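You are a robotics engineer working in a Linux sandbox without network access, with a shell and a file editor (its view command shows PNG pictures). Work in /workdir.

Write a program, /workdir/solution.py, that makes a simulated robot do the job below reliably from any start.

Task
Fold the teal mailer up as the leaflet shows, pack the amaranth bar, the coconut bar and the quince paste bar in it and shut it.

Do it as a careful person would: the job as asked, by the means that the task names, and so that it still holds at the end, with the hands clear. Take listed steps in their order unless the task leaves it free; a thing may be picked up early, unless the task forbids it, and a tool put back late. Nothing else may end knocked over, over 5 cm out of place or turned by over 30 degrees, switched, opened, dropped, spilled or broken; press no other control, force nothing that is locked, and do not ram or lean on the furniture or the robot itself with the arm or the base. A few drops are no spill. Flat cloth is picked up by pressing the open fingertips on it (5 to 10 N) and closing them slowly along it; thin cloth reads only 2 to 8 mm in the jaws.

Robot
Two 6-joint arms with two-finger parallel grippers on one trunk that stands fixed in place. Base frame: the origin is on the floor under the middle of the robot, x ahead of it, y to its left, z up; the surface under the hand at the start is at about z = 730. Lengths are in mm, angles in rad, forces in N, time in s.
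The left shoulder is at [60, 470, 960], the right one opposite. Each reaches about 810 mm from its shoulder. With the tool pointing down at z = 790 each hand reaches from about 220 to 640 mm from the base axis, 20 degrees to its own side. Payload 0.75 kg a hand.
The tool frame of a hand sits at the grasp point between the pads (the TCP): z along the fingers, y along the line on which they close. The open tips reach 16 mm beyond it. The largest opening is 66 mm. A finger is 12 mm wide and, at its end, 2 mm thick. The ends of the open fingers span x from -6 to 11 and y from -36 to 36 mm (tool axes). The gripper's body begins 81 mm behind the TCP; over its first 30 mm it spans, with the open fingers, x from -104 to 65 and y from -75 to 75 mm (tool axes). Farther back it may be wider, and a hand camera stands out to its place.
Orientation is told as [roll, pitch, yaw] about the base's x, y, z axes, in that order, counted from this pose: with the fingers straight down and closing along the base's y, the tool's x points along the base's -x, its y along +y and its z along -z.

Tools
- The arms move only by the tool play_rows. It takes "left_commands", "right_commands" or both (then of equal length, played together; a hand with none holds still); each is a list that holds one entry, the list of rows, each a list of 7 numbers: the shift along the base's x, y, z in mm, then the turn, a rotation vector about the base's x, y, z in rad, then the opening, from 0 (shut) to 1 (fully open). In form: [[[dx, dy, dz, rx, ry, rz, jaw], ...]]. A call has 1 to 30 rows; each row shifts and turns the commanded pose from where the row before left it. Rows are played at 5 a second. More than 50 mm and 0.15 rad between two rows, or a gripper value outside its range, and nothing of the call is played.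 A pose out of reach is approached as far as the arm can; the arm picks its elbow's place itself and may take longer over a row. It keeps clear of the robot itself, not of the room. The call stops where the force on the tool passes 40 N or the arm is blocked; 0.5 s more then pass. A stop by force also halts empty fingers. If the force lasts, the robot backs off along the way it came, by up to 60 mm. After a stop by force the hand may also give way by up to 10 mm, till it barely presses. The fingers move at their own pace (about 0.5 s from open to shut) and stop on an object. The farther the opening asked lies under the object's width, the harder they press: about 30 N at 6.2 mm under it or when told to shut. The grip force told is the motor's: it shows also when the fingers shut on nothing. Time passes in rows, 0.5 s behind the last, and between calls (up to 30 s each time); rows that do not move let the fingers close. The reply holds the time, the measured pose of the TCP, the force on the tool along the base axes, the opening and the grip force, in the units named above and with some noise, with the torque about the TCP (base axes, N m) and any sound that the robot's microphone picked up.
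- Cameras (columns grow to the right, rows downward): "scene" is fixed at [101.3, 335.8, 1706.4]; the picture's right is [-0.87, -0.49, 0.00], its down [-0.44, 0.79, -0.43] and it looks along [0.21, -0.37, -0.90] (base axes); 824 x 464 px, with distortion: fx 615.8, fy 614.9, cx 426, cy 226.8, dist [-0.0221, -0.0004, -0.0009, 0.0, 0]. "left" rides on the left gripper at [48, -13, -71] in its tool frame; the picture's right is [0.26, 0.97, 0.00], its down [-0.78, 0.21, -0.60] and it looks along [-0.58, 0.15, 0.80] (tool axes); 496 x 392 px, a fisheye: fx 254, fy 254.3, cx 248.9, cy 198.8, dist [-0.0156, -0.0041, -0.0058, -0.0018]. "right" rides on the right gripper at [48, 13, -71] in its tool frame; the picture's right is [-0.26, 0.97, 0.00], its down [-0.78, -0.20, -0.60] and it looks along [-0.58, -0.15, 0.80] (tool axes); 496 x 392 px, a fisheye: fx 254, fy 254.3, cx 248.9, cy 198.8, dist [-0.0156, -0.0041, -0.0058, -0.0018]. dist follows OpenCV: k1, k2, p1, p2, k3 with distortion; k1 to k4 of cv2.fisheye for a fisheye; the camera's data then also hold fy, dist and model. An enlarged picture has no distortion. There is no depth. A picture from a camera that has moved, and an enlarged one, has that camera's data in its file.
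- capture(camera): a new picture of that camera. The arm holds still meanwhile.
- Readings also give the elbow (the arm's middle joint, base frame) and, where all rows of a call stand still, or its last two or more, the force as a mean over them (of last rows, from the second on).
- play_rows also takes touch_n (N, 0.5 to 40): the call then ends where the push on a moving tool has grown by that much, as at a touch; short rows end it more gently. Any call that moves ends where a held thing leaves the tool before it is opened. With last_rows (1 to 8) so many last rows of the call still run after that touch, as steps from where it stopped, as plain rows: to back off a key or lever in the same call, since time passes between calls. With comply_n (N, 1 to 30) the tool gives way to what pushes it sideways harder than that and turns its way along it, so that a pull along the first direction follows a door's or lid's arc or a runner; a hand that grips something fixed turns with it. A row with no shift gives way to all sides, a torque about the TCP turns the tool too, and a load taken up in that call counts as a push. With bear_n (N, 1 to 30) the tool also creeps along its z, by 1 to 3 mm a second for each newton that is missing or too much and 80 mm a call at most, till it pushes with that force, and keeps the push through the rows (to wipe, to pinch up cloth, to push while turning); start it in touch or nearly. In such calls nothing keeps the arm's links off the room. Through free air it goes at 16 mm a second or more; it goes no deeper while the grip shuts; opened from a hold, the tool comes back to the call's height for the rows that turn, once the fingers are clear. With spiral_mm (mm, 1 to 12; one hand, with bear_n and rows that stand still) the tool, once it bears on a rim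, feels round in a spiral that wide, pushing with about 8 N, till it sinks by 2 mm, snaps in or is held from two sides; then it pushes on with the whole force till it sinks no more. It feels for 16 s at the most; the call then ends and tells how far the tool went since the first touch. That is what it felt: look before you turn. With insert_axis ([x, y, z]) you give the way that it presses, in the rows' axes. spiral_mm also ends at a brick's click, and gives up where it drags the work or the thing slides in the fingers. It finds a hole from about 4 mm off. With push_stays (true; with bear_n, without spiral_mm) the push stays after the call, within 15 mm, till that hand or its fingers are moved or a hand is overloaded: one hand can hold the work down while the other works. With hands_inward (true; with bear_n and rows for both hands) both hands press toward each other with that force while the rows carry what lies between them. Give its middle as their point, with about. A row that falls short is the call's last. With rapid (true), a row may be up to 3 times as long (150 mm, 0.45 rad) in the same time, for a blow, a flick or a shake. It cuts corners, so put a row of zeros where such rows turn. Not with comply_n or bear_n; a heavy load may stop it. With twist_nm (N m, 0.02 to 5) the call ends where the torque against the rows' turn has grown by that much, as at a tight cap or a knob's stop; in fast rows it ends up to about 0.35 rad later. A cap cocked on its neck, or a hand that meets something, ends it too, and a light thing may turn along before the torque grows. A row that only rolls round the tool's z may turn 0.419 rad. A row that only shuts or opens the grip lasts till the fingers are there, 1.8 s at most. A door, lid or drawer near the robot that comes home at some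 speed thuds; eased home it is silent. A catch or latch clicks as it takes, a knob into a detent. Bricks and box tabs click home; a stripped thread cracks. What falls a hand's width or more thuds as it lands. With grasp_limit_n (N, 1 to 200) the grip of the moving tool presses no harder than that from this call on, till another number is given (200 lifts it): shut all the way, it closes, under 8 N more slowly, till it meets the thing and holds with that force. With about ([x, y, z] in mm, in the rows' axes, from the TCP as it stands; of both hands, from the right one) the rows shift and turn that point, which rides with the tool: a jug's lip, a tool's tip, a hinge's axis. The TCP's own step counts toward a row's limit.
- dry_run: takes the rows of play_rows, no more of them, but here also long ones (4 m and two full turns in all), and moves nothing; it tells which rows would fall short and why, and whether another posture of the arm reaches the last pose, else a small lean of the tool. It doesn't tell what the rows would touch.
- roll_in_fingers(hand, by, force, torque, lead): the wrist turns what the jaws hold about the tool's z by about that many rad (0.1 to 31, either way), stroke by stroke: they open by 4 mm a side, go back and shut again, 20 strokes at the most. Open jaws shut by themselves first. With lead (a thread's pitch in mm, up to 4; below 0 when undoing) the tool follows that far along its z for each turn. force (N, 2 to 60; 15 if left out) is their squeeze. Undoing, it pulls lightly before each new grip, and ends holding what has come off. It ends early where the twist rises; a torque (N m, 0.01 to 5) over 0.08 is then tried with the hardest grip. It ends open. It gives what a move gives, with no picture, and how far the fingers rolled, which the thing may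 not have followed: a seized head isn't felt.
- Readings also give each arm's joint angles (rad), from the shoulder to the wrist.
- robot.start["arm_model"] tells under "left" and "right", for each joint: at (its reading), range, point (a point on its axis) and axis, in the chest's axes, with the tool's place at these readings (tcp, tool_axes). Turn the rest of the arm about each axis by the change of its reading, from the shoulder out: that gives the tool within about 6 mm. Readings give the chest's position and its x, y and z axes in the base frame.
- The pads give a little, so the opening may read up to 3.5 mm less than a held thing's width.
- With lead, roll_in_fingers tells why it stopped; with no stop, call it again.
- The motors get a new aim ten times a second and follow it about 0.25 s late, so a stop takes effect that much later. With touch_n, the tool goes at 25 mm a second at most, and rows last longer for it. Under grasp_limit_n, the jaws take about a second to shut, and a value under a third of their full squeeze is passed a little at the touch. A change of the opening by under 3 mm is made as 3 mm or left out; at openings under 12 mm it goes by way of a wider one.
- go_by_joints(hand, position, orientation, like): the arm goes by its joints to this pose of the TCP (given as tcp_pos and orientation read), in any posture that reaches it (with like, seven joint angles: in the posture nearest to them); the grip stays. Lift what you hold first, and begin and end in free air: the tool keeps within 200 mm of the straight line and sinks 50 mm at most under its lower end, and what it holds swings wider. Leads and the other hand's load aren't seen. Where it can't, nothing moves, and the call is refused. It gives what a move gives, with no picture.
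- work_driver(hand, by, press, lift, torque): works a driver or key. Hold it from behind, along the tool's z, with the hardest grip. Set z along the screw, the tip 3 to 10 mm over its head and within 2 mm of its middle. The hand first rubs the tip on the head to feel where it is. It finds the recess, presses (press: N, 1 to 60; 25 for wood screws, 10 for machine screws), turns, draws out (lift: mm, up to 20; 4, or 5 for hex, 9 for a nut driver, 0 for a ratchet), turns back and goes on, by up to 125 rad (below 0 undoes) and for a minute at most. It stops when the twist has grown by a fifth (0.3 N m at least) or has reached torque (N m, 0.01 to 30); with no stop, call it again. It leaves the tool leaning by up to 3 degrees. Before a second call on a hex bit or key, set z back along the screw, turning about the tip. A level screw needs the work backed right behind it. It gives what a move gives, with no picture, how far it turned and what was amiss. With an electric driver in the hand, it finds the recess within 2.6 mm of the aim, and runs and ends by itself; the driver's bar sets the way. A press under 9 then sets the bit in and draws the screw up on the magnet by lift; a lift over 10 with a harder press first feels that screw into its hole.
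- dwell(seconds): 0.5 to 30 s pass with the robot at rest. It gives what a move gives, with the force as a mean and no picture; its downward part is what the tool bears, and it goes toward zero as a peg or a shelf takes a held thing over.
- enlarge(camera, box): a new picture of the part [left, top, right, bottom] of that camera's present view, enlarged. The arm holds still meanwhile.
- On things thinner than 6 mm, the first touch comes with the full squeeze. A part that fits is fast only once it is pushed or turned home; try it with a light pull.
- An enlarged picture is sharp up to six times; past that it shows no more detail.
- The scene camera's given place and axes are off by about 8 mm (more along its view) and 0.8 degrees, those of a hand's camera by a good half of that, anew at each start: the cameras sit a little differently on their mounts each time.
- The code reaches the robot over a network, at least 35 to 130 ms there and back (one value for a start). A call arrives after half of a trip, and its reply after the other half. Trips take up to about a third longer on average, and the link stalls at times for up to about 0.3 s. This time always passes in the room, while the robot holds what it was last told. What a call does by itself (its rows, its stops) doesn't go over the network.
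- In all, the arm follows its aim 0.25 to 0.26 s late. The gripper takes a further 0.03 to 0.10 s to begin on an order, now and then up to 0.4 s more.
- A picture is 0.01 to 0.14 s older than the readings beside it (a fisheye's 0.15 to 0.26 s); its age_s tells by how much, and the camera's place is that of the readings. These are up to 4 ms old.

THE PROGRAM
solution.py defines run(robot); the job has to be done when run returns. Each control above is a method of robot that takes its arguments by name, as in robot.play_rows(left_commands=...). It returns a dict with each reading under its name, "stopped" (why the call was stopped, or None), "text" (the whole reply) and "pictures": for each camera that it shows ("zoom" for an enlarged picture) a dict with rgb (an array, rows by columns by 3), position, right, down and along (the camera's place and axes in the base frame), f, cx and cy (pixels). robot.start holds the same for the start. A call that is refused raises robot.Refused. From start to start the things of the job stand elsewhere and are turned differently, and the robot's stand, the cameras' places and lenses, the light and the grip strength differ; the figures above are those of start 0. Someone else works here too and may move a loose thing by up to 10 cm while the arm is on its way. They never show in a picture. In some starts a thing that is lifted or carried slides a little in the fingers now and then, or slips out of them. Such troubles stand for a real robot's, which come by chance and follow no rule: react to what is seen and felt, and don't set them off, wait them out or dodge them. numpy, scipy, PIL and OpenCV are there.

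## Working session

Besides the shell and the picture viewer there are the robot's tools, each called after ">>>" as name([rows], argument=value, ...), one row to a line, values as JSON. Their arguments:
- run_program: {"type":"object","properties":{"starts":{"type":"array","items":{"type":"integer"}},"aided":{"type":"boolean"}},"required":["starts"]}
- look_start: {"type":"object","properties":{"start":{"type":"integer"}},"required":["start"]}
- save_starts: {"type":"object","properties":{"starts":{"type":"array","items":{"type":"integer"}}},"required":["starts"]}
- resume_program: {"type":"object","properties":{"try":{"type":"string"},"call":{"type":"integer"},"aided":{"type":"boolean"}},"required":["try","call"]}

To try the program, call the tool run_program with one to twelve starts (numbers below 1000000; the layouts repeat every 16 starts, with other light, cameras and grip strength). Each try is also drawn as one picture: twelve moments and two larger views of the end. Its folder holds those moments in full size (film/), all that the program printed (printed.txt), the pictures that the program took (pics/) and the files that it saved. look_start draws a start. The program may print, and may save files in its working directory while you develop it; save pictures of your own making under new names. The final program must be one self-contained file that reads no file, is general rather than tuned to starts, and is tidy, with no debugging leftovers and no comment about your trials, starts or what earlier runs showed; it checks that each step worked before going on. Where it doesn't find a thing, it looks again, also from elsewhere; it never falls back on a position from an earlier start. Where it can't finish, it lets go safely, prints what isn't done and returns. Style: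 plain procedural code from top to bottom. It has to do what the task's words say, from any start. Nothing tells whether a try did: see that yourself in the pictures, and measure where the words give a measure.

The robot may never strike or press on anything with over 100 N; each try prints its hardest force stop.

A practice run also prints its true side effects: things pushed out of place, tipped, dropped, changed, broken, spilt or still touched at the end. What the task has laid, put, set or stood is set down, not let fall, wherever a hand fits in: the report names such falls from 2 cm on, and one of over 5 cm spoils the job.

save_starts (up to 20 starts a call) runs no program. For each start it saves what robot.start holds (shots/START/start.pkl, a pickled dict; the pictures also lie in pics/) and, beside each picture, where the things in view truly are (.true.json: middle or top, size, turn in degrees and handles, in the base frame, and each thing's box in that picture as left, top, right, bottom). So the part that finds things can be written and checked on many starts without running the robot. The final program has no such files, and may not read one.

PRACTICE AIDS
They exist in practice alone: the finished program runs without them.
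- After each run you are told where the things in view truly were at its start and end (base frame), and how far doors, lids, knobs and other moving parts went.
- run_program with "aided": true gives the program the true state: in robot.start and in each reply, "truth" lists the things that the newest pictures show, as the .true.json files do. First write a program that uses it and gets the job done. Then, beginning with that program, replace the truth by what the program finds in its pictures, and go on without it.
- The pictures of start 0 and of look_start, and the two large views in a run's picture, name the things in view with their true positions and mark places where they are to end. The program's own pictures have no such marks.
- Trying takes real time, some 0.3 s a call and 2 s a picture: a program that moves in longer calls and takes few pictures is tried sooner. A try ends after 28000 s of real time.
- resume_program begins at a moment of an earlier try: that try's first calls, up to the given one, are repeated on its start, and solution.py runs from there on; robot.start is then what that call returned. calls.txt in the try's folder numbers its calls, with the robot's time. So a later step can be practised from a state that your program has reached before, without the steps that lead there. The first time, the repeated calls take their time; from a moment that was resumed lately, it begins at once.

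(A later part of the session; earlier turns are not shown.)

```bash
cd /workdir; cat src/c_see.py src/d_track.py
```

```text
# ---------------------------------------------------------------- pictures

def project(picture, points, camera):
    """Pixels of points, for a camera pose (place, axes) given in the points' frame."""
    q = (np.atleast_2d(points) - camera[0]) @ camera[1]
    model, k = picture.get('model'), picture.get('dist')
    if model == 'fisheye':
        off = np.hypot(q[:, 0], q[:, 1]) + 1e-9
        angle = np.arctan2(off, q[:, 2])
        x, y = q[:, :2].T * angle * np.polyval([*k[3::-1], 1], angle ** 2) / off
    else:
        x, y = q[:, :2].T / np.maximum(q[:, 2], 1e-3)
        if model is not None:
            r2 = np.minimum(x * x + y * y, 2)
            gain = 1 + r2 * (k[0] + r2 * (k[1] + r2 * k[4]))
            x, y = (x * gain + 2 * k[2] * x * y + k[3] * (r2 + 2 * x * x),
                    y * gain + k[2] * (r2 + 2 * y * y) + 2 * k[3] * x * y)
    return np.column_stack([picture['f'] * x + picture['cx'], picture.get('fy', picture['f']) * y + picture['cy']])


def told_camera(picture):
    axes = np.column_stack([picture['right'], picture['down'], picture['along']]).astype(float)
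    u, _, v = np.linalg.svd(axes)
    return np.array(picture['position'], float), u @ v


def sample(image, pixels):
    """Values of a one-channel image at pixels of any shape; nan outside it."""
    flat = pixels.reshape(-1, pixels.shape[-2], 2).astype(np.float32)
    values = cv2.remap(image, flat[..., 0], flat[..., 1], cv2.INTER_LINEAR, borderValue=float('nan'))
    return values.reshape(pixels.shape[:-1])


def arm_parts(hand, tip, turn, joints, width):
    """Clouds of points whose hulls enclose an arm: the fingers, the hand's body, the forearm and the upper arm."""
    def block(xs, ys, zs):
        return np.array([(x, y, z) for x in xs for y in ys for z in zs], float)

    def finger(side, ups):
        return np.vstack([block(np.linspace(-3 - .34 * up, 10 + .21 * up + 5 * (up > 50), 3),
                                side * (width / 2 + np.linspace(-1, min(2.5 + .41 * up, 25), 3)), [TIP[2] + 1 - up])
                          for up in ups])

    parts = [finger(side, ups) for side in (1, -1) for ups in ((0, 25, 50), (56, 70, 90))]
    body = [block((-25, 25), (-80, 80), (-100, -70)), block((-118, 68), (-32, 32), (-140, -68)),
            block((-38, 38), (-38, 38), (-205, -135))]
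    ball = block(*[(-45, 45)] * 3)
    wrist, elbow = tip - turn @ (TIP + 200 * UP), shoulder(hand) + about_z(-SIDE[hand] * joints[0]) @ about_y(joints[1]) @ LINKS[1]
    return ([(part - TIP) @ turn.T + tip for part in parts + body]
            + [np.vstack([ball + wrist, ball + elbow]), np.vstack([ball + elbow, ball + shoulder(hand)])])


def prepare(picture, camera, hiding):
    """Add per pixel the amounts of teal and of warm colour, their shares of the brightness,
    and how far the view is free of the `hiding` clouds."""
    image = cv2.GaussianBlur(picture['rgb'].astype(np.float32), (0, 0), .6)
    grey = (image.min(2) > .8 * image.max(2)) & (image.min(2) > 70) & (image.max(2) < 235)
    cast = np.median(image[grey], 0) if grey.sum() > 2000 else np.ones(3, np.float32)
    r, g, b = picture['channels'] = cv2.split(image * cast.mean() / cast)
    picture['teal'] = .6 * g + .4 * b - r, (np.minimum(g, 1.15 * b) - r) / (g + 25)
    picture['warm'] = r - np.minimum(g, b), 1.5 * (r - np.minimum(g, b)) / (r + 25)
    picture['free'] = free = np.full(r.shape, 9999, np.float32)
    for distance, cloud in sorted(((np.linalg.norm(cloud - camera[0], axis=1).min(), cloud) for cloud in hiding),
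                                  key=lambda pair: -pair[0]):
        cloud = (cloud[:, None] + cloud[None]).reshape(-1, 3) / 2
        ahead = (cloud - camera[0]) @ camera[1][:, 2] > .15 * np.linalg.norm(cloud - camera[0], axis=1)
        if ahead.sum() > 2:
            hull = cv2.convexHull(np.round(project(picture, cloud[ahead], camera)).astype(np.int32))
            cv2.fillConvexPoly(free, hull, float(distance))
    if picture.get('model') == 'fisheye':
        rows, columns = np.indices(r.shape)
        free[np.hypot(columns - picture['cx'], rows - picture['cy']) > .485 * r.shape[1]] = 0
    return picture


def edge_points(angles, chosen=slice(None)):
    """The sample points on the panels' rims, in the mailer's frame, and the rims' directions."""
    turns, shifts = (np.array(part)[EDGE_PANEL[chosen]] for part in zip(*panel_frames(angles).values()))
    return np.einsum('nij,nj->ni', turns, EDGE_POINT[chosen]) + shifts, np.einsum('nij,nj->ni', turns, EDGE_ALONG[chosen])


def first_hits(eye, points, angles):
    """For rays from the eye through points: how far the card is (1 at the point), and whether it is teal there."""
    nearest, teal = np.full(len(points), np.inf), np.zeros(len(points), bool)
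    for panel, (turn, shift) in zip(PANELS.values(), panel_frames(angles).values()):
        source, rays = (eye - shift) @ turn, (points - eye) @ turn + 1e-9
        face = (np.clip(source[2], -HALF_CARD, HALF_CARD) - source[2]) / rays[:, 2]
        face[~inside(panel.outline, source[:2] + face[:, None] * rays[:, :2]) | (face <= 0)] = np.inf
        starts, steps = panel.outline - source[:2], np.roll(panel.outline, -1, 0) - panel.outline
        skew = rays[:, :1] * steps[:, 1] - rays[:, 1:2] * steps[:, 0]
        rim = (starts[:, 0] * steps[:, 1] - starts[:, 1] * steps[:, 0]) / skew
        share = (starts[:, 0] * rays[:, 1:2] - starts[:, 1] * rays[:, :1]) / skew
        rim[(np.abs(share - .5) > .5) | (np.abs(source[2] + rim * rays[:, 2:]) > HALF_CARD) | (rim <= 0)] = np.inf
        reach = np.minimum(face, rim.min(1))
        teal = np.where(reach < nearest, (face == reach) | panel.creased[rim.argmin(1)], teal)
        nearest = np.minimum(nearest, reach)
    return nearest, teal


def edge_pixels(picture, camera, angles):
    """For the rim points where teal is seen to end: their numbers, pixels, outward directions and pixels per mm."""
    points, along = edge_points(angles)
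    pixels, distance = project(picture, points, camera), np.linalg.norm(points - camera[0], axis=1)
    chosen = np.flatnonzero((sample(picture['free'], pixels[None])[0] > distance) & ((points - camera[0]) @ camera[1][:, 2] > 10))
    points, along, pixels, distance = points[chosen], along[chosen], pixels[chosen], distance[chosen]
    aside = np.cross((points - camera[0]) / distance[:, None], along)
    lengthwise = np.linalg.norm(aside, axis=1)
    aside /= lengthwise[:, None] + 1e-9
    reach, teal = (part.reshape(4, -1) for part in first_hits(
        camera[0], np.vstack([points + way * aside for way in (-1.8, -.4, .4, 1.8)]), angles))
    usable = ((teal[0] == teal[1]) & (teal[1] != teal[2]) & (teal[2] == teal[3]) & (lengthwise > .3)
              & (np.abs(reach[1:3] - 1).min(0) * distance < 6))
    tangent = project(picture, points + along, camera) - pixels
    across = np.column_stack([tangent[:, 1], -tangent[:, 0]]) / (np.linalg.norm(tangent, axis=1)[:, None] + 1e-9)
    across *= np.sign(((project(picture, points + aside, camera) - pixels) * across).sum(1) * (teal[1] - .5))[:, None]
    return chosen[usable], pixels[usable], across[usable], picture['f'] / distance[usable]


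def find_edges(colour, pixels, outward, reach):
    """From each pixel, the way along `outward` to where a colour ends; nan if not within `reach` pixels."""
    steps = np.arange(-np.ceil(reach.max()) - 3, np.ceil(reach.max()) + 3.1, .5)
    probes = pixels[:, None] + outward[:, None] * steps[None, :, None]
    amount, share = (sample(image, probes) for image in colour)
    middle = steps[5:-5]
    fall = np.nan_to_num(amount[:, 3:-7] - amount[:, 7:-3]) / (np.nan_to_num(amount[:, :-10]).clip(0) + 20)
    good = (share[:, :-10] > .2) & (np.minimum(share[:, 10:], share[:, 8:-2]) < .6 * share[:, :-10])
    score = np.where(good & (np.abs(middle) < reach[:, None] + .5), fall * np.exp(-.35 * (middle / reach[:, None]) ** 2), 0)
    best, rows = np.clip(score.argmax(1), 1, len(middle) - 2), np.arange(len(pixels))
    before, peak, after = fall[rows, best - 1], fall[rows, best], fall[rows, best + 1]
    fine = np.clip(.5 * (before - after) / np.minimum(before - 2 * peak + after, -1e-6), -1, 1)
    return np.where(score.max(1) > .12, middle[best] + .5 * fine, np.nan)


def support(picture, camera, angles, missing):
    """How well the picture shows the outline that these crease angles give; a point not found counts as `missing`."""
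    chosen, pixels, outward, scale = edge_pixels(picture, camera, angles)
    if not len(chosen):
        return 0
    ways = find_edges(picture['teal'], pixels, outward, np.clip(3 * scale, 2.5, 45))
    return np.nan_to_num(1 / (1 + (ways / scale / 2) ** 2), nan=missing).sum()


def fit_outline(picture, camera, angles, spread, loose=None, reaches=(12, 8, 5, 3, 2, 1.5), pivot=(0, 0, 0)):
    """Refine a camera's pose in the mailer's frame, and the crease angles named in `loose`.

    `spread` tells how far the pose may be off (shifts in mm, turns about `pivot` in rad) and
    `loose` the same for angles. Gives the pose, the angles, the number of outline points that
    fit, and their share of those that should be seen."""
    names, pivot = list(loose or {}), np.asarray(pivot, float)
    spread = np.array([*spread, *[loose[name] for name in names]], float)
    nudges = np.diag([.02] * 3 + [1e-4] * 3 + [.02] * len(names))

    def state(x):
        turn = turn_by(x[3:6])
        return ((pivot + turn @ (camera[0] - pivot) + x[:3], turn @ camera[1]),
                {**angles, **{name: angles.get(name, 0) + change for name, change in zip(names, x[6:])}})

    def misses(x):
        pose, folded = state(x)
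        return ((project(picture, edge_points(folded, chosen)[0], pose) - targets) * outward).sum(1) / noise

    x, fitting, expected = np.zeros(len(spread)), 0, 1
    for reach in reaches:
        chosen, pixels, outward, scale = edge_pixels(picture, *state(x))
        if len(chosen) < 8:
            break
        ways, expected = find_edges(picture['teal'], pixels, outward, np.clip(reach * scale, 2.5, 45)), len(chosen)
        targets = pixels + outward * np.nan_to_num(ways)[:, None]
        found = ~np.isnan(ways) & (sample(picture['free'], (targets + 2 * outward)[None])[0] > picture['f'] / scale)
        chosen, targets, outward, noise = chosen[found], targets[found], outward[found], np.hypot(.6, .5 * scale[found])
        if len(chosen) < 8:
            break
        for _ in range(3):
            miss = misses(x)
            slopes = np.column_stack([(misses(x + nudge) - miss) / nudge.sum() for nudge in nudges])
            weight = .3 / (1 + (miss / max(reach / 2.5, .8)) ** 2)
            information = (slopes.T * weight) @ slopes + np.diag(spread ** -2)
            x = x - np.linalg.solve(information, (slopes.T * weight) @ miss + x / spread ** 2)
        fitting = int((np.abs(misses(x)) < 1.2).sum())
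    return *state(x), fitting, fitting / expected


# The fingers as the hand's camera sees them: outline points in the tool frame and their directions.

def finger_outline(width):
    points, directions = [], []
    for side in (1, -1):
        face = width / 2 - .08
        for a in np.linspace(2, 36, 18):
            points.append([8.5 + .209 * a, side * (face + .99 + .408 * a), TIP[2] - a])
            directions.append([.209, side * .408, -1])
        for a in np.linspace(.15, .85, 7):
            points.append([8.5 - 10.05 * a, side * face, TIP[2]])
            directions.append([1, 0, 0])
        for a in np.linspace(2, 44, 18):
            points.append([-1.55 - .339 * a, side * (face + .088 * a), TIP[2] - a])
            directions.append([.339, -side * .088, 1])
    return np.array(points), np.array(directions)


def measure_mount(hand, picture):
    """Where the hand's camera really sits in the tool frame, from the open fingers in its picture."""
    place, turn = read_pose(hand)
    told = told_camera(picture)
    nominal = ((told[0] - place) @ turn, turn.T @ told[1])
    points, directions = finger_outline(world.reply[hand + '_width'])

    def mount(x):
        return nominal[0] + x[:3], turn_by(x[3:]) @ nominal[1]

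    def outline(x):
        pixels = project(picture, points, mount(x))
        tangent = project(picture, points + .1 * directions, mount(x)) - pixels
        across = np.column_stack([tangent[:, 1], -tangent[:, 0]]) / np.linalg.norm(tangent, axis=1)[:, None]
        middles = np.repeat(pixels.reshape(2, -1, 2).mean(1), len(points) // 2, 0)
        return pixels, across * np.sign(((pixels - middles) * across).sum(1))[:, None]

    def contrast(x):
        pixels, out = outline(x)
        return np.nansum(np.clip(sample(shade, pixels + 3 * out) - sample(shade, pixels - 3 * out), -.5, .5))

    bright = cv2.GaussianBlur(picture['rgb'].astype(np.float32), (0, 0), .6).max(2)
    shade, sideways = np.log(bright + 30), np.arange(-10, 10.1, 1.25)
    x = max((np.r_[nominal[1] @ [a, b, c], 0, 0, 0] for a in sideways for b in sideways for c in (-9, -4.5, 0, 4.5, 9)),
            key=contrast)
    for reach in (7, 4, 2, 2):
        pixels, out = outline(x)
        steps = np.arange(-reach - 1, reach + 1.1, .25)
        values = sample(bright, pixels[:, None] + out[:, None] * steps[None, :, None])
        rise = np.nan_to_num(values[:, 4:] - values[:, :-4])
        targets, clear = pixels + out * steps[2:-2][rise.argmax(1), None], rise.max(1) > 8
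        x = least_squares(lambda x: np.r_[((project(picture, points, mount(x)) - targets) * out).sum(1) * clear,
                                          x / [8, 8, 8, .008, .008, .008]],
                          x, loss='cauchy', f_scale=max(.7, reach / 5), x_scale=[1, 1, 1, .005, .005, .005]).x
    return mount(x)


# ---------------------------------------------------------------- keeping track of the mailer

TABLE = 730.
GRID_STEP = 4.
GRID = np.stack(np.meshgrid(np.arange(-100, 1000, GRID_STEP), np.arange(-800, 600, GRID_STEP), indexing='ij'), -1)


def from_above(image, picture, camera, height):
    """An image laid out on the level plane at this height, one value per grid cell."""
    points = np.column_stack([GRID.reshape(-1, 2), np.full(GRID[..., 0].size, height)])
    pixels = project(picture, points, camera)
    pixels[(points - camera[0]) @ camera[1][:, 2] < 20] = -9
    return sample(image, pixels.reshape(GRID.shape))


def search_mailer(picture, camera, turns, radius):
    """The place whose outline covers the teal best, within `radius` of the present one, and how well."""
    teal = from_above(np.where(picture['free'] < 9999, np.nan, picture['teal'][1]), picture, camera, box.centre[2])
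    evidence = np.where(np.isnan(teal), 0, np.where(teal > .22, 1, -.5)).astype(np.float32)
    far = np.linalg.norm(GRID - box.centre[:2], axis=2) > radius
    frames, eye, best = panel_frames(box.angles), camera[0] - box.centre, (-np.inf,)
    for change in turns:
        turn, shape = about_z(change) @ box.turn, np.zeros((161, 161), np.uint8)
        for name, panel in PANELS.items():
            corners = (np.pad(panel.outline, ((0, 0), (0, 1))) @ frames[name][0].T + frames[name][1]) @ turn.T
            shadow = corners + (corners - eye) * corners[:, 2:] / (eye[2] - corners[:, 2:])
            cv2.fillPoly(shape, [np.round((shadow[:, 1::-1] / GRID_STEP + 80) * 16).astype(np.int32)], 1, shift=4)
        pattern = 2. * shape - cv2.dilate(shape, np.ones((11, 11), np.uint8))
        match = np.where(far, -np.inf, cv2.filter2D(evidence, -1, pattern.astype(np.float32), borderType=0))
        cell = np.unravel_index(match.argmax(), match.shape)
        if match[cell] > best[0]:
            best = (match[cell], np.array([*GRID[cell], box.centre[2]]), turn, match[cell] / shape.sum())
    return best[1:]


def in_box_frame(camera):
    return in_box(camera[0]), box.turn.T @ camera[1]


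def hiding_parts(viewer=None):
    """The parts of the arms that can be in a camera's way; for a hand's own camera, only its fingers."""
    return [part for hand in SIDE for part in arm_parts(
        hand, *tip_pose(hand), read_joints(hand), world.reply[hand + '_width'])[:4 if hand == viewer else None]]


def scene_view():
    return prepare(world.robot.capture(camera='scene')['pictures']['scene'], world.scene_camera, hiding_parts())


def scene_zoom(points, margin):
    """An enlarged scene picture of these points and `margin` mm around them."""
    picture = world.scene_picture
    height, width = picture['rgb'].shape[:2]
    pixels = project(picture, points, world.scene_camera)
    room = margin * picture['f'] / np.linalg.norm(np.mean(points, 0) - world.scene_camera[0])
    low, high = pixels.min(0) - room, pixels.max(0) + room
    half = np.array([width, height]) / 2 * np.clip(((high - low) / [width, height]).max(), 1 / 6, .99)
    middle = np.clip((low + high) / 2, half, [width, height] - half)
    area = [float(v) for v in (*(middle - half), *(middle + half))]
    return prepare(world.robot.enlarge(camera='scene', box=area)['pictures']['zoom'], world.scene_camera, hiding_parts())


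def mailer_zoom(margin=25):
    return scene_zoom(edge_points(box.angles)[0] @ box.turn.T + box.centre, margin)


def set_box_by(seen, camera):
    """Put the mailer where a camera, seen at this pose in its frame, says."""
    box.turn = about_z(heading(camera[1] @ seen[1].T))
    box.centre = np.array([*(camera[0] - box.turn @ seen[0])[:2], box.centre[2]])


def doubts():
    """How far each crease that has been bent and is not locked may be from the angle that it is thought to have."""
    return {name: 4 for name in box.angles if name not in box.locked}


def best_choice(picture, camera, angles, choices, missing=-.5, lead=0):
    """The crease angles changed by the choice that the picture supports best, if it is better by `lead`."""
    return max([(support(picture, camera, angles, missing) + lead, angles)]
               + [(support(picture, camera, {**angles, **choice}, missing), {**angles, **choice}) for choice in choices],
               key=lambda pair: pair[0])[1]


def find_again(radius, turn, creases=()):
    """Find the mailer with the scene camera, if it may be so many mm and degrees off, and these creases at any angle."""
    box.centre, box.turn, _ = search_mailer(scene_view(), world.scene_camera, np.radians(np.arange(-turn, turn + 1, 3)), radius)
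    picture = mailer_zoom()
    seen, angles = fit_outline(picture, in_box_frame(world.scene_camera), box.angles, (6, 6, .01, 1e-5, 1e-5, .05), doubts())[:2]
    for name in creases:
        box.angles[name] = best_choice(picture, seen, angles, [{name: angle} for angle in range(-50, 111, 5)], 0, 12)[name]
        angles[name] = box.angles[name]
    set_box_by(seen, world.scene_camera)


def hand_view(hand):
    """A picture from the hand's camera at rest, and where that camera is thought to be."""
    time.sleep(.25)
    picture = world.robot.capture(camera=hand)['pictures'][hand]
    if not hasattr(arms[hand], 'mount'):
        arms[hand].mount = measure_mount(hand, picture)
    hiding = hiding_parts(hand)
    if hand == LEFT and world.carried:
        tip, turn = tip_pose(hand)
        level = about_z(heading(turn))
        hiding.append(tip + np.array([(x, y, z) for x in (-54, 54) for y in (-21, 21) for z in (-8, 15)]) @ level.T)
    return prepare(picture, hand_camera(hand), hiding), hand_camera(hand)


def hand_camera(hand):
    (tip, turn), mount = tip_pose(hand), arms[hand].mount
    return tip + turn @ (mount[0] - TIP), turn @ mount[1]


def tip_by_camera(hand, camera):
    mount = arms[hand].mount
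    turn = camera[1] @ mount[1].T
    return camera[0] - turn @ (mount[0] - TIP), turn


def sighting_misses(hand, sightings, errors):
    misses = [errors / ERROR_SPREAD]
    for joints, seen_tip, seen_turn in sightings:
        tip, turn = tip_at(hand, joints, errors)
        misses += [(tip - seen_tip) / 1.5, turn_of(turn @ seen_turn.T) / .008]
    return np.concatenate(misses)


def look(hand, choices=()):
    """Measure with the hand's camera where the mailer lies beside its fingertips, and its crease angles.

    `choices` lists what some of these angles may be. If the outline fits badly, the mailer is
    sought in a wider range. Gives the picture."""
    arms[hand].offset = np.zeros(3)
    picture, camera = hand_view(hand)
    tip, fits = in_box(tip_pose(hand)[0]), []

    def fit(seen, angles):
        return fit_outline(picture, seen, angles, (4, 4, 2, .012, .012, .025), doubts(), pivot=tip)

    for wider in (False, True):
        seen, angles = in_box_frame(camera), box.angles
        if wider:
            seen = fit_outline(picture, seen, angles, (15, 15, 2, .005, .005, .08), reaches=(26, 20, 14), pivot=tip)[0]
        if choices:
            angles = best_choice(picture, *fit(seen, angles)[:2], choices)
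        fits.append(fit(seen, angles))
        looked(hand, *fits[-1][2:], tip_by_camera(hand, fits[-1][0])[0] - tip, fits[-1][1])  #D
        if fits[-1][3] > .75:
            break
    seen, angles, fitting, share = max(fits, key=lambda fit: fit[2] * fit[3])
    if fitting < 20 or share < .55:
        raise Amiss(f'the {hand} camera does not see the mailer as it should lie')
    box.angles, box.turn = angles, about_z(heading(camera[1] @ seen[1].T))
    shift = tip_pose(hand)[0] - at(*tip_by_camera(hand, seen)[0])
    box.centre, arms[hand].offset = box.centre + shift * [1, 1, 0], -shift * UP
    return picture


def measure(hand, crease, low, high, step=4):
    box.angles.setdefault(crease, 0)
    look(hand, [{crease: angle} for angle in range(low, high + 1, step)])
    return box.angles[crease]


# ---------------------------------------------------------------- getting ready

def aside(hand):
    return np.array([350., 290 * SIDE[hand] - 30, 960]), DOWN


def stand_aside(*hands, jaw=None):
    travel_both({hand: (*aside(hand), jaw) for hand in hands or SIDE})


def begin(robot):
    world.robot, world.reply, world.clicks = robot, robot.start, 0
    world.holder, world.carried, world.set_on, world.packed = None, None, {}, []
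    world.bar_points = np.zeros((0, 3))
    world.scene_picture = robot.start['pictures']['scene']
    world.scene_camera = told_camera(world.scene_picture)
    box.centre, box.turn, box.angles = np.array([400, -100, TABLE + HALF_CARD]), np.eye(3), {}
    box.locked = set()
    for hand, arm in arms.items():
        arm.errors, arm.offset = np.zeros(12), np.zeros(3)
        arm.extra_leads = np.zeros((2, 6)) + [0, -.0066, .001, .001, -.001, 0]
        arm.jaw, arm.turn = .95, DOWN
        command_outright(hand, joints_for(hand, *aside(hand)))


def find_blank():
    """Find the flat blank in the scene picture; gives that camera's pose in the blank's frame."""
    box.centre, box.turn, quality = search_mailer(scene_view(), world.scene_camera, np.radians(np.arange(0, 360, 4)), 500)
    if quality < .35:
        raise Amiss('the flat mailer is not to be seen')
    picture, seen = mailer_zoom(40), in_box_frame(world.scene_camera)
    seen = fit_outline(picture, seen, {}, (20, 20, 12, .005, .005, .05), reaches=(20, 14, 9, 6))[0]
    return fit_outline(picture, seen, {}, (20, 20, 12, .012, .012, .05))[0]


def survey():
    """Look at the flat blank from several poses; that gives its place, the arms' errors and the scene camera's."""
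    scene_seen, sightings = find_blank(), {hand: [] for hand in SIDE}
    middle = np.array([np.clip(box.centre[0], 330, 380), np.clip(box.centre[1], -110, -40), box.centre[2]])
    for hand, side in SIDE.items():
        for place, lean, spin in (((40, 70, 150), 18, 0), ((10, 20, 100), 35, -55), ((60, 50, 110), 25, 35)):
            travel(hand, middle + np.multiply(place, (1, side, 1)), leaning(lean, 100 * side, 180 + spin * side))
            picture, camera = hand_view(hand)
            centre, turn, _ = search_mailer(picture, camera, np.radians(np.arange(-10, 11, 2.5)), 70)
            seen = (camera[0] - centre) @ turn, turn.T @ camera[1]
            seen = fit_outline(picture, seen, {}, (15, 15, 12, .06, .06, .06), reaches=(25, 18, 12, 8))[0]
            seen, _, fitting, share = fit_outline(picture, seen, {}, (15, 15, 12, .06, .06, .06))
            if fitting >= 50 and share >= .6:
                sightings[hand].append((read_joints(hand), *tip_by_camera(hand, seen)))
        stand_aside(hand)
        if not sightings[hand]:
            raise Amiss(f'the {hand} camera does not see the mailer')
    before, after = (project(world.scene_picture, EDGE_POINT, seen) for seen in (scene_seen, find_blank()))
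    note('survey moved px', np.abs(after - before).max().round(2))  #D
    if np.abs(after - before).max() > 3:
        raise Amiss('the mailer has moved meanwhile')

    def placed(x, hand):
        return [(joints, x[:3] + about_z(x[3]) @ tip, about_z(x[3]) @ turn) for joints, tip, turn in sightings[hand]]

    def misses(x):
        return np.concatenate([[(x[2] - TABLE - HALF_CARD) / 3]] + [
            sighting_misses(hand, placed(x, hand), errors) for hand, errors in zip(SIDE, x[4:].reshape(2, -1))])

    x = least_squares(misses, np.r_[box.centre, heading(box.turn), np.zeros(24)], loss='soft_l1',
                      x_scale=np.r_[5, 5, 5, .02, ERROR_SPREAD, ERROR_SPREAD]).x
    box.centre, box.turn = x[:3], about_z(x[3])
    world.scene_camera = at(*scene_seen[0]), box.turn @ scene_seen[1]
    for hand, errors in zip(SIDE, x[4:].reshape(2, -1)):
        arms[hand].errors = errors
```

```bash
cd /workdir; cat src/e_drag.py src/g_sides.py src/h_lid.py
```

```text
# ---------------------------------------------------------------- moving the mailer on the table

FACING = -np.pi / 2                             # the lid points away from the robot
PLATFORM = 262.                                 # nearer than this the hands meet the robot's platform
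# Where the mailer has to lie for the hands to reach it: x, y and yaw.
TUCK_PLACE = np.array([287, -60, FACING])
FRONT_PLACE = np.array([386, -58, FACING])
EAR_PLACE = np.array([368, -52, FACING])
SIDE_PLACES = {LEFT: np.array([372, -64, FACING + .04]), RIGHT: np.array([376, 42, FACING - .05])}
LID_PLACE = np.array([376, 38, FACING])
PACK_PLACE = np.array([375, -42, FACING])
SIDE_SPOTS = [(-178, 30), (178, 30), (-113, 30), (113, 30)]
FLAT_SPOTS = [(-178, 0), (178, 0), (-113, 0), (113, 0), (-100, 80), (100, 80), (0, 236), (0, 160), (-50, -82), (50, -82), (0, 0)]


def in_easy_reach(hand, tip, turn):
    try:
        return joints_for(hand, tip, turn)[1] < SHOULDER_STOP - .05
    except Amiss:
        return False


def is_clear(parts, tip, turn, obstacles):
    """Whether these parts of a hand at this pose hold none of the obstacles' points."""
    near = (obstacles - tip) @ turn + TIP
    return not any(((near > low) & (near < high)).all(1).any() for low, high in parts)


def pressing_turn(hand, tips):
    """The least outward lean at which the hand reaches all these places and passes the bars; None if there is none."""
    for lean in (18, 24, 30, 36):
        turn = leaning(lean, 100 * SIDE[hand], 180 - 40 * SIDE[hand])
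        if (all(tip[0] > PLATFORM + 15 and in_easy_reach(hand, tip, turn) for tip in tips[[0, len(tips) // 2, -1]])
                and all(is_clear(HAND_BODY, tip, turn, world.bar_points) for tip in tips)):
            return turn
    return None


def drag_plan(centre, angle, spots):
    """For each hand a spot to press, its way and the hand's turn, to slide the mailer to a new place."""
    parts = np.linspace(0, 1, int(max(np.linalg.norm(centre - box.centre) / 9, abs(angle) / .05)) + 2)
    ways = [np.array([box.centre + (centre - box.centre) * part + about_z(angle * part) @ box.turn @ [*spot, 0]
                      for part in parts]) for spot in spots]
    usable = {hand: [(way, turn) for way in ways for turn in [pressing_turn(hand, way)] if turn is not None]
              for hand in SIDE}
    pairs = [(np.linalg.norm(a[0][0] - b[0][0]), {LEFT: a, RIGHT: b}) for a in usable[LEFT] for b in usable[RIGHT]
             if (a[0] - b[0])[:, 1].min() > 110 and np.linalg.norm(a[0][0] - b[0][0]) > 175]
    return max(pairs, key=lambda pair: pair[0])[1] if pairs else None


def drag(plan):
    """Press the fingertips on their spots and lead them along their ways."""
    travel_both({hand: (way[0] + 45 * UP, turn, 0) for hand, (way, turn) in plan.items()})
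    play({hand: rows_to(hand, way[0] + 3 * UP, step=12) + rows_to(hand, push=-4 * UP) for hand, (way, _) in plan.items()})
    rows = {}
    for hand, (way, _) in plan.items():
        arms[hand].offset = arms[hand].offset + (way[0][2] - tip_pose(hand)[0][2]) * UP
        steps = np.diff(way, axis=0)
        pulls = 6 * steps / (np.linalg.norm(steps, axis=1)[:, None] + 2 / len(steps))
        rows[hand] = rows_to(hand, way[0], push=-12 * UP, step=40) + [
            row for tip, pull in zip(way[1:], pulls) for row in rows_to(hand, tip, push=pull - 12 * UP, step=40)]
    play(rows)
    for hand, (way, _) in plan.items(): note('   drag', hand[0], 'way', np.round(way[-1] - way[0])[:2], 'lag', np.round(tip_pose(hand)[0] - way[-1]), 'F', np.round(world.reply[hand + '_ft_force']), 'spot', np.round(in_box(way[0])[:2]))  #D
    play({hand: rows_to(hand, push=np.zeros(3)) + rows_to(hand, way[-1] + 60 * UP, step=20) for hand, (way, _) in plan.items()})
    for hand in SIDE:
        arms[hand].offset = np.zeros(3)


def off_place(place):
    """The shift and the turn that bring the mailer to this place."""
    return np.append(place[:2] - box.centre[:2], 0), (place[2] - heading(box.turn) + np.pi) % (2 * np.pi) - np.pi


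def lies_at(place, near, square):
    shift, angle = off_place(place)
    return np.linalg.norm(shift) < near and abs(angle) < np.radians(square)


def slide_to(place, spots):
    """Unless it lies there, slide the mailer to this place with a fingertip of each hand on it."""
    if lies_at(place, 12, 4):
        return
    for _ in range(8):
        shift, angle = off_place(place)
        for turned, shifted in ((1, 1.06), (.5, .5), (.33, .33), (.2, .5), (.3, 0), (0, .5), (.15, 0)):
            centre = box.centre + shifted * shift - [0, 18 * (abs(angle) > .5), 0]      # turning, it keeps off the bars
            plan = drag_plan(centre, turned * angle, spots) if abs(turned * angle) < 1 else None
            if plan:
                break
        else:
            raise Amiss('the mailer lies where the hands can not slide it')
        drag(plan)
        box.centre, box.turn = centre, about_z(turned * angle) @ box.turn
        stand_aside()
        find_again(130, 30)
        tell(f'dragged {turned} {shifted}')  #D
        if lies_at(place, 9, 3):
            return
    raise Amiss('the mailer does not slide to the working place')


# ---------------------------------------------------------------- holding the mailer by its front wall

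def stand_by(hand):
    travel(hand, at(*own(hand, 200, -35, 160)), tool(hand, 30, 0, 135))


def let_go_front():
    if world.holder:
        hand, world.holder = world.holder, None
        move(hand, push=np.zeros(3))
        set_jaw(hand, .4)
        draw_back(hand, 110)
        stand_by(hand)


def grip_front(hand):
    """Take the front wall between the fingers, near this hand's end of it."""
    turn, spot = tool(hand, 37, 0, 180, (2, -90)), own(hand, 31, -97.5)
    travel(hand, at(*own(hand, 120, -70, 150)), turn, .5)
    travel(hand, on_panel('front', spot) - 50 * turn[:, 2], turn)
    look(hand)
    place_tip(hand, on_panel('front', spot), tries=1)
    world.holder = hand
    set_jaw(hand, 0, grasp_limit_n=30)
    if not 1 < world.reply[hand + '_width'] < 5:
        raise Amiss('the fingers have missed the front wall')
    box.centre = box.centre + (on_panel('front', spot) - on_panel('front', spot, {'front': 87})) * [1, 1, 0]
    box.angles['front'] = 87


def hold_front(hand, place):
    """Hold the mailer down by its front wall, and first slide it to this place unless it lies there."""
    if world.holder != hand:
        let_go_front()
        grip_front(hand)
    if not lies_at(place, 12, 4):
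        shift, angle = off_place(place)
        grip, turn = tip_pose(hand, arms[hand].joints)[0] - box.centre, about_z(angle)
        move(hand, push=np.zeros(3))
        move(hand, box.centre + shift + turn @ grip, turn=turn @ arms[hand].turn, step=8)
        box.centre, box.turn = box.centre + shift, turn @ box.turn
    if not arms[hand].push.any():
        move(hand, push=-12 * UP)


# ---------------------------------------------------------------- the ears

def fold_ear(hand, end):
    """Push an ear round with the shut fingers, far enough for it to stay square."""
    name, top = f'{hand} {end} ear', 155
    hold_front(OTHER[hand], EAR_PLACE)
    turn = tool(hand, 45, -27, -54) if end == 'back' else tool(hand, 43, -10, -50)

    def place(angle, gap=0):
        height = 51.5 + np.interp(angle, [30, 110], [12, 34])
        return touching(name, own(hand, 118, height if end == 'back' else -height), {name: angle}, turn, gap)

    travel(hand, place(0, 8) - 70 * turn[:, 2], turn, 0)
    look(hand)
    place_tip(hand, place(0, 8), tries=1)
    move(hand, *map(place, np.linspace(0, top, 8)), step=9)
    shot(hand, 'bent')  #D
    wait(15)
    move(hand, *[place(angle, 3) for angle in (130, 105, 80)], step=12)
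    draw_back(hand, 70)
    box.angles[name] = 90
    if end == 'back':
        measure(hand, 'back', 60, 95, 3)
    if measure(hand, name, 0, 90, 6) < 65:
        raise Amiss(f'the {name} does not stay folded')


def straighten_back(hand):
    """Bring the back wall upright again by a push on the lid."""
    hold_front(OTHER[hand], EAR_PLACE)
    turn = tool(hand, 48, 0, 0, (4, 90))

    def against(angle, gap=0):
        return touching('lid', own(hand, 38, 195), {'back': angle}, turn, gap)

    travel(hand, at(*own(hand, 170, 70, 190)), turn, 0)
    travel(hand, against(60, 6) - 45 * turn[:, 2], turn)
    place_tip(hand, against(60, 6), tries=1)
    move(hand, *map(against, (70, 80, 91)), step=9)
    move(hand, against(78, 3), step=12)
    draw_back(hand, 60)
    box.angles['back'] = 85
    measure(hand, 'back', 60, 100, 3)
    travel(hand, at(*own(hand, 190, 30, 190)), turn)


# ---------------------------------------------------------------- the side walls

def rolled(hand, outer, roll):
    return {hand + ' outer': outer, hand + ' top': .35 * roll, hand + ' inner': .65 * roll}


def latched(hand):
    return {hand + ' outer': 90, hand + ' top': 81, hand + ' inner': 98}


def raise_side(hand):
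    """Prise the side's free edge off the table, get behind it and crease the side wall."""
    hold_front(OTHER[hand], SIDE_PLACES[hand])
    inner, edge = hand + ' inner', own(hand, 205.6, -27, -HALF_CARD)
    for force in (11, 13, 15, 15, None):
        travel(hand, at(*own(hand, 205, -27, 70)), tool(hand, 10, 0, 90), .6)
        measure(hand, inner, 0, 40)
        if in_box(on_panel(inner, edge))[2] > 7:
            break
        if not force:
            raise Amiss(f'the {hand} side does not lift off the table')
        prise(hand, [hand + ' top', inner], inner, edge, 56, force)
        box.angles[inner] = 12
    arms[hand].turn = tool(hand, 19, 0, 85, (3, -90))
    move(hand, beside(hand, inner, edge, 15, 14) + 25 * UP, beside(hand, inner, edge, 15, 14), step=14)
    poses = [(0, 12), (11, 23), (22, 32), (34, 32), (45, 32), (60, 32), (75, 34), (90, 35), (90, 43)]
    swing(hand, inner, edge, [rolled(hand, *pose) for pose in poses], 15, 1.5, 12)
    shot(hand, 'up')  #D
    wait(3)
    swing(hand, inner, edge - 3 * UP, [rolled(hand, *pose) for pose in ((88, 35), (70, 33), (45, 30))], 12, 0, 16)
    lift(hand, 40)
    box.angles.update(rolled(hand, 50, 30))
    look(hand, [rolled(hand, outer, roll) for outer in range(0, 71, 5) for roll in (5, 20, 35)])
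    if box.angles[hand + ' outer'] < 25:
        raise Amiss(f'the {hand} side has not come up')


def leading(hand, outer, roll, gap=0):
    """The pose in which the inner finger's end lies on the side's inner wall, folded so far."""
    turn = tool(hand, 20, 0, 90, (np.interp(outer, [50, 86], [2, 10]), -90))
    end = touching(hand + ' inner', own(hand, 172, -18), rolled(hand, outer, roll), turn, gap, (SIDE[hand],))
    return end - SIDE[hand] * turn[:, 1] * 14, turn, 28 / OPENING


def astride_wall(hand, x, z, width, lean):
    """The pose with the inner finger's end at this place and the outer finger outside the side wall."""
    turn = tool(hand, lean, 0, 90, (10, -90))
    return at(*own(hand, x, -18, z)) - SIDE[hand] * turn[:, 1] * width / 2, turn, width / OPENING


def wall_stands(hand):
    """Look at a side from over it: whether its wall stands upright."""
    tip, turn, jaw = leading(hand, 35, 25, 12)
    travel(hand, tip + box.turn @ own(hand, 22, 0, 60), turn, jaw)
    look(hand, [latched(hand)] + [rolled(hand, outer, roll) for outer in range(36, 61, 8) for roll in (20, 60, 90, 120)])
    return box.angles[hand + ' outer'] > 80


def roll_in(hand):
    """Stand the side wall up, roll its inner wall down over the ears and pinch the two together."""
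    place_tip(hand, *leading(hand, 35, 25, 12), tries=1)
    play({hand: [row for pose in ((50, 30), (70, 35), (86, 42)) for row in rows_to(hand, *leading(hand, *pose), step=9)]},
         grasp_limit_n=14)
    shot(hand, 'landed')  #D
    for angle in np.radians((40, 68, 96)):      # on an arc round the wall's top, so that the upper crease bends first
        cos, sin = np.cos(angle), np.sin(angle)
        play({hand: rows_to(hand, *astride_wall(hand, 83 - 24 * sin, 59 + 24 * cos, 34, 20),
                            push=-7 * box.turn @ own(hand, cos, 0, sin), step=4)})
        shot(hand, 'plunge')  #D
    for *pose, push in ((65, 45, 28, 14, 8), (69, 38, 21, 6, 7), (63, 30, 26, 3, 4), (56, 13, 30, 0, 2)):
        play({hand: rows_to(hand, *astride_wall(hand, *pose), push=-push * UP, step=4)})
        shot(hand, 'plunge')  #D
    try:
        play({hand: rows_to(hand, at(*own(hand, 77, -22, 16)), jaw=.2, push=np.zeros(3), step=2) + rows_to(hand) * 2},
             grasp_limit_n=30)
    except Amiss:                               # snapping in, the inner wall leaves the fingers, which ends the call
        resync(hand)
        resync(OTHER[hand])
        move(OTHER[hand], push=-12 * UP)
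    shot(hand, 'snapped')  #D
    move(hand, at(*own(hand, 80, -20, 18)), step=3)


def roll_side(hand):
    """Roll a side in and draw its inner wall down till the tab clicks into the floor."""
    hold_front(OTHER[hand], SIDE_PLACES[hand])
    clicks = world.clicks
    if not wall_stands(hand):
        roll_in(hand)
        for grip, outward, down in ((14, 0, 22), (14, 8, 27), (20, 10, 27)):
            if world.clicks == clicks:
                set_jaw(hand, 0, grasp_limit_n=grip)
                move(hand, push=box.turn @ own(hand, outward, 0, -down))
                wait(1)
                shot(hand, 'pinch', [hand + ' top'])  #D
        move(hand, push=np.zeros(3))
        set_jaw(hand, .4)
        box.angles.update(latched(hand) if world.clicks > clicks else rolled(hand, 50, 110))
        anchor(hand)
        move(hand, at(*own(hand, 80, -32, 75)), at(*own(hand, 110, -40, 120)), step=14)
        if not wall_stands(hand):
            raise Amiss(f'the {hand} wall has sprung open')
    if world.clicks == clicks:
        press_wall(hand, 20)
        shot(hand, 'pressed', [hand + ' top'])  #D
        move(hand, push=np.zeros(3))
        draw_back(hand, 80)
    box.angles.update({**latched(hand), hand + ' front ear': 90, hand + ' back ear': 90, 'front': 88, 'back': 88})
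    box.locked.update(name for name in box.angles if name.startswith(hand))
    stand_by(hand)


def lean_lid():
    """Push the lid back a little by the tuck flap's edge: its wing overhangs the way of the side wall."""
    hold_front(RIGHT, SIDE_PLACES[LEFT])
    turn = tool(LEFT, 25, 0, 30)

    def against(lid, gap=0):
        return on_panel('tuck', (-38, 265 + gap, 0), {'lid': lid}) + 14 * turn[:, 2]

    travel(LEFT, at(-150, -35, 160), turn, 0)
    first = measure(LEFT, 'lid', -20, 20, 2)
    if first > -1:
        place_tip(LEFT, against(first, 14), tries=1)
        move(LEFT, *map(against, np.linspace(first, -25, 4)), step=9)
        shot(LEFT, 'bent')  #D
        move(LEFT, against(0, 10), at(-150, -35, 160), step=14)
        box.angles['lid'] = -4
        if measure(LEFT, 'lid', -20, 20, 2) > 3:
            raise Amiss('the lid does not stay back')


def press_wall(hand, force):
    """Press the shut fingertips on the top of this hand's side wall."""
    turn = tool(hand, 40, 0, -90)
    travel(hand, at(*own(hand, 175, -20, 130)), turn, 0)
    travel(hand, at(*own(hand, 125, 10, 110)), turn)
    look(hand)
    place_tip(hand, at(*own(hand, 81, 10, 68)))
    touch_down(hand, at(*own(hand, 80, 10, 61)), force)


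# ---------------------------------------------------------------- the lid

def fold_wing(hand):
    """Push a wing round with the shut fingers, which turn along with it."""
    hold_front(OTHER[hand], LID_PLACE)
    name = hand + ' wing'

    def pose(angle, give=0, gap=0):
        toward = np.interp(angle, [20, 130], [30, -16])
        turn = tool(hand, 64, toward, 88 + toward)
        return touching(name, own(hand, 110, 148), {name: angle, 'lid': box.angles['lid'] + give}, turn, gap), turn

    tip, turn = pose(0, 0, 10)
    travel(hand, at(*own(hand, 220, 40, 150)), turn, 0)
    travel(hand, tip - 40 * turn[:, 2], turn)
    measure(hand, 'lid', -18, 18, 3)
    place_tip(hand, *pose(0, 0, 10), tries=1)
    stops = ((0, 0), (20, 8), (45, 10), (70, 7), (90, 3), (115, -2), (140, -6), (158, -8))
    play({hand: [row for stop in stops for row in rows_to(hand, *pose(*stop), step=9)]})
    shot(hand, 'bent')  #D
    wait(15)
    move(hand, *[pose(angle, -4, 3)[0] for angle in (135, 110, 85)], step=12)
    draw_back(hand, 70)
    box.angles[name] = 95
    if measure(hand, name, 0, 100, 5) < 85:
        raise Amiss(f'the {name} does not stay folded')
    stand_by(hand)


def open_lid():
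    """Bend the lid back by a wing's edge, so that a hand fits into the box."""
    hold_front(RIGHT, LID_PLACE)
    turn = tool(LEFT, 64, 0, 88)

    def against(lid, gap=0):
        return on_panel('left wing', own(LEFT, 131 + gap, 168), {'lid': lid}) + 20 * turn[:, 2]

    travel(LEFT, against(box.angles['lid'], 12) - 90 * turn[:, 2], turn, 0)
    first = measure(LEFT, 'lid', -50, 20, 3)
    place_tip(LEFT, against(first, 12), tries=1)
    move(LEFT, *map(against, np.linspace(first, -88, 9)), step=9)
    shot(LEFT, 'bent')  #D
    wait(5)
    move(LEFT, *[against(lid, 5) for lid in np.linspace(-88, -30, 4)], step=12)
    draw_back(LEFT, 90)
    box.angles['lid'] = -45
    if measure(LEFT, 'lid', -70, 20, 3) > -36:
        raise Amiss('the lid does not stay open')
    stand_by(LEFT)
    hold_front(RIGHT, PACK_PLACE)
    let_go_front()
    stand_aside(RIGHT)


def shut_lid():
    """Tip the lid forward, then lead it down between the open fingers, which bend the tuck flap in behind the front wall."""
    if not lies_at(PACK_PLACE, 16, 6):
        hold_front(RIGHT, PACK_PLACE)
        let_go_front()
    press_wall(LEFT, 10)
    turn = tool(RIGHT, 64, 15, -75)

    def against(lid, gap=0):
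        return touching('lid', (48, 185, 0), {'lid': lid}, turn, gap)

    def astride(lid, tuck, wider=0):
        angles = {'lid': lid, 'tuck': tuck}
        back, front = (on_panel(name, (10, y, -HALF_CARD), angles) for name, y in (('lid', 176), ('tuck', 235)))
        span = (back - front) @ box.turn
        width = np.linalg.norm(span) + wider
        return (back - unit(back - front) * width / 2,
                tool(RIGHT, np.interp(lid, [30, 70], [28, 6]), 0, 0, (np.degrees(np.arctan2(span[2], span[1])), -90)),
                min(width / OPENING, 1))

    if box.angles['lid'] < 15:
        first = box.angles['lid'] - 10
        travel(RIGHT, against(first, 8) - 110 * turn[:, 2], turn, 0)
        look(RIGHT)
        place_tip(RIGHT, against(first, 8), tries=1)
        move(RIGHT, *map(against, np.linspace(first, 58, 8)), step=10)
        shot(RIGHT, 'tipped')  #D
        move(RIGHT, *[against(lid, 4) for lid in (40, 20)], step=12)
        draw_back(RIGHT, 80)
        box.angles['lid'] = 24
        measure(RIGHT, 'lid', -10, 45, 3)
    tip, turn, jaw = astride(box.angles['lid'], box.angles['tuck'], 8)
    travel(RIGHT, at(130, 10, 200), turn, jaw)
    travel(RIGHT, tip - 50 * turn[:, 2], turn)
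    look(RIGHT)
    place_tip(RIGHT, *astride(box.angles['lid'], box.angles['tuck'], 8), tries=1)
    for stop in ((32, 88), (40, 104), (50, 114), (58, 114), (66, 114), (70, 108, 10), (78, 100, 18), (90, 90, 14)):
        play({RIGHT: rows_to(RIGHT, *astride(*stop), step=5)})
        shot(RIGHT, f'lid {stop}')  #D
    move(RIGHT, push=-8 * UP)
    shot(RIGHT, 'down')  #D
    checkpoint('shut')  #D
    wait(30)
    move(RIGHT, push=np.zeros(3))
    lift(RIGHT, 28, 6)
    draw_back(RIGHT, 70)
    box.angles.update(lid=90, tuck=90)
    if measure(RIGHT, 'lid', 30, 94, 3) < 83:
        raise Amiss('the lid does not stay shut')
    move(LEFT, push=np.zeros(3))
    draw_back(LEFT, 90)
    stand_aside()
```

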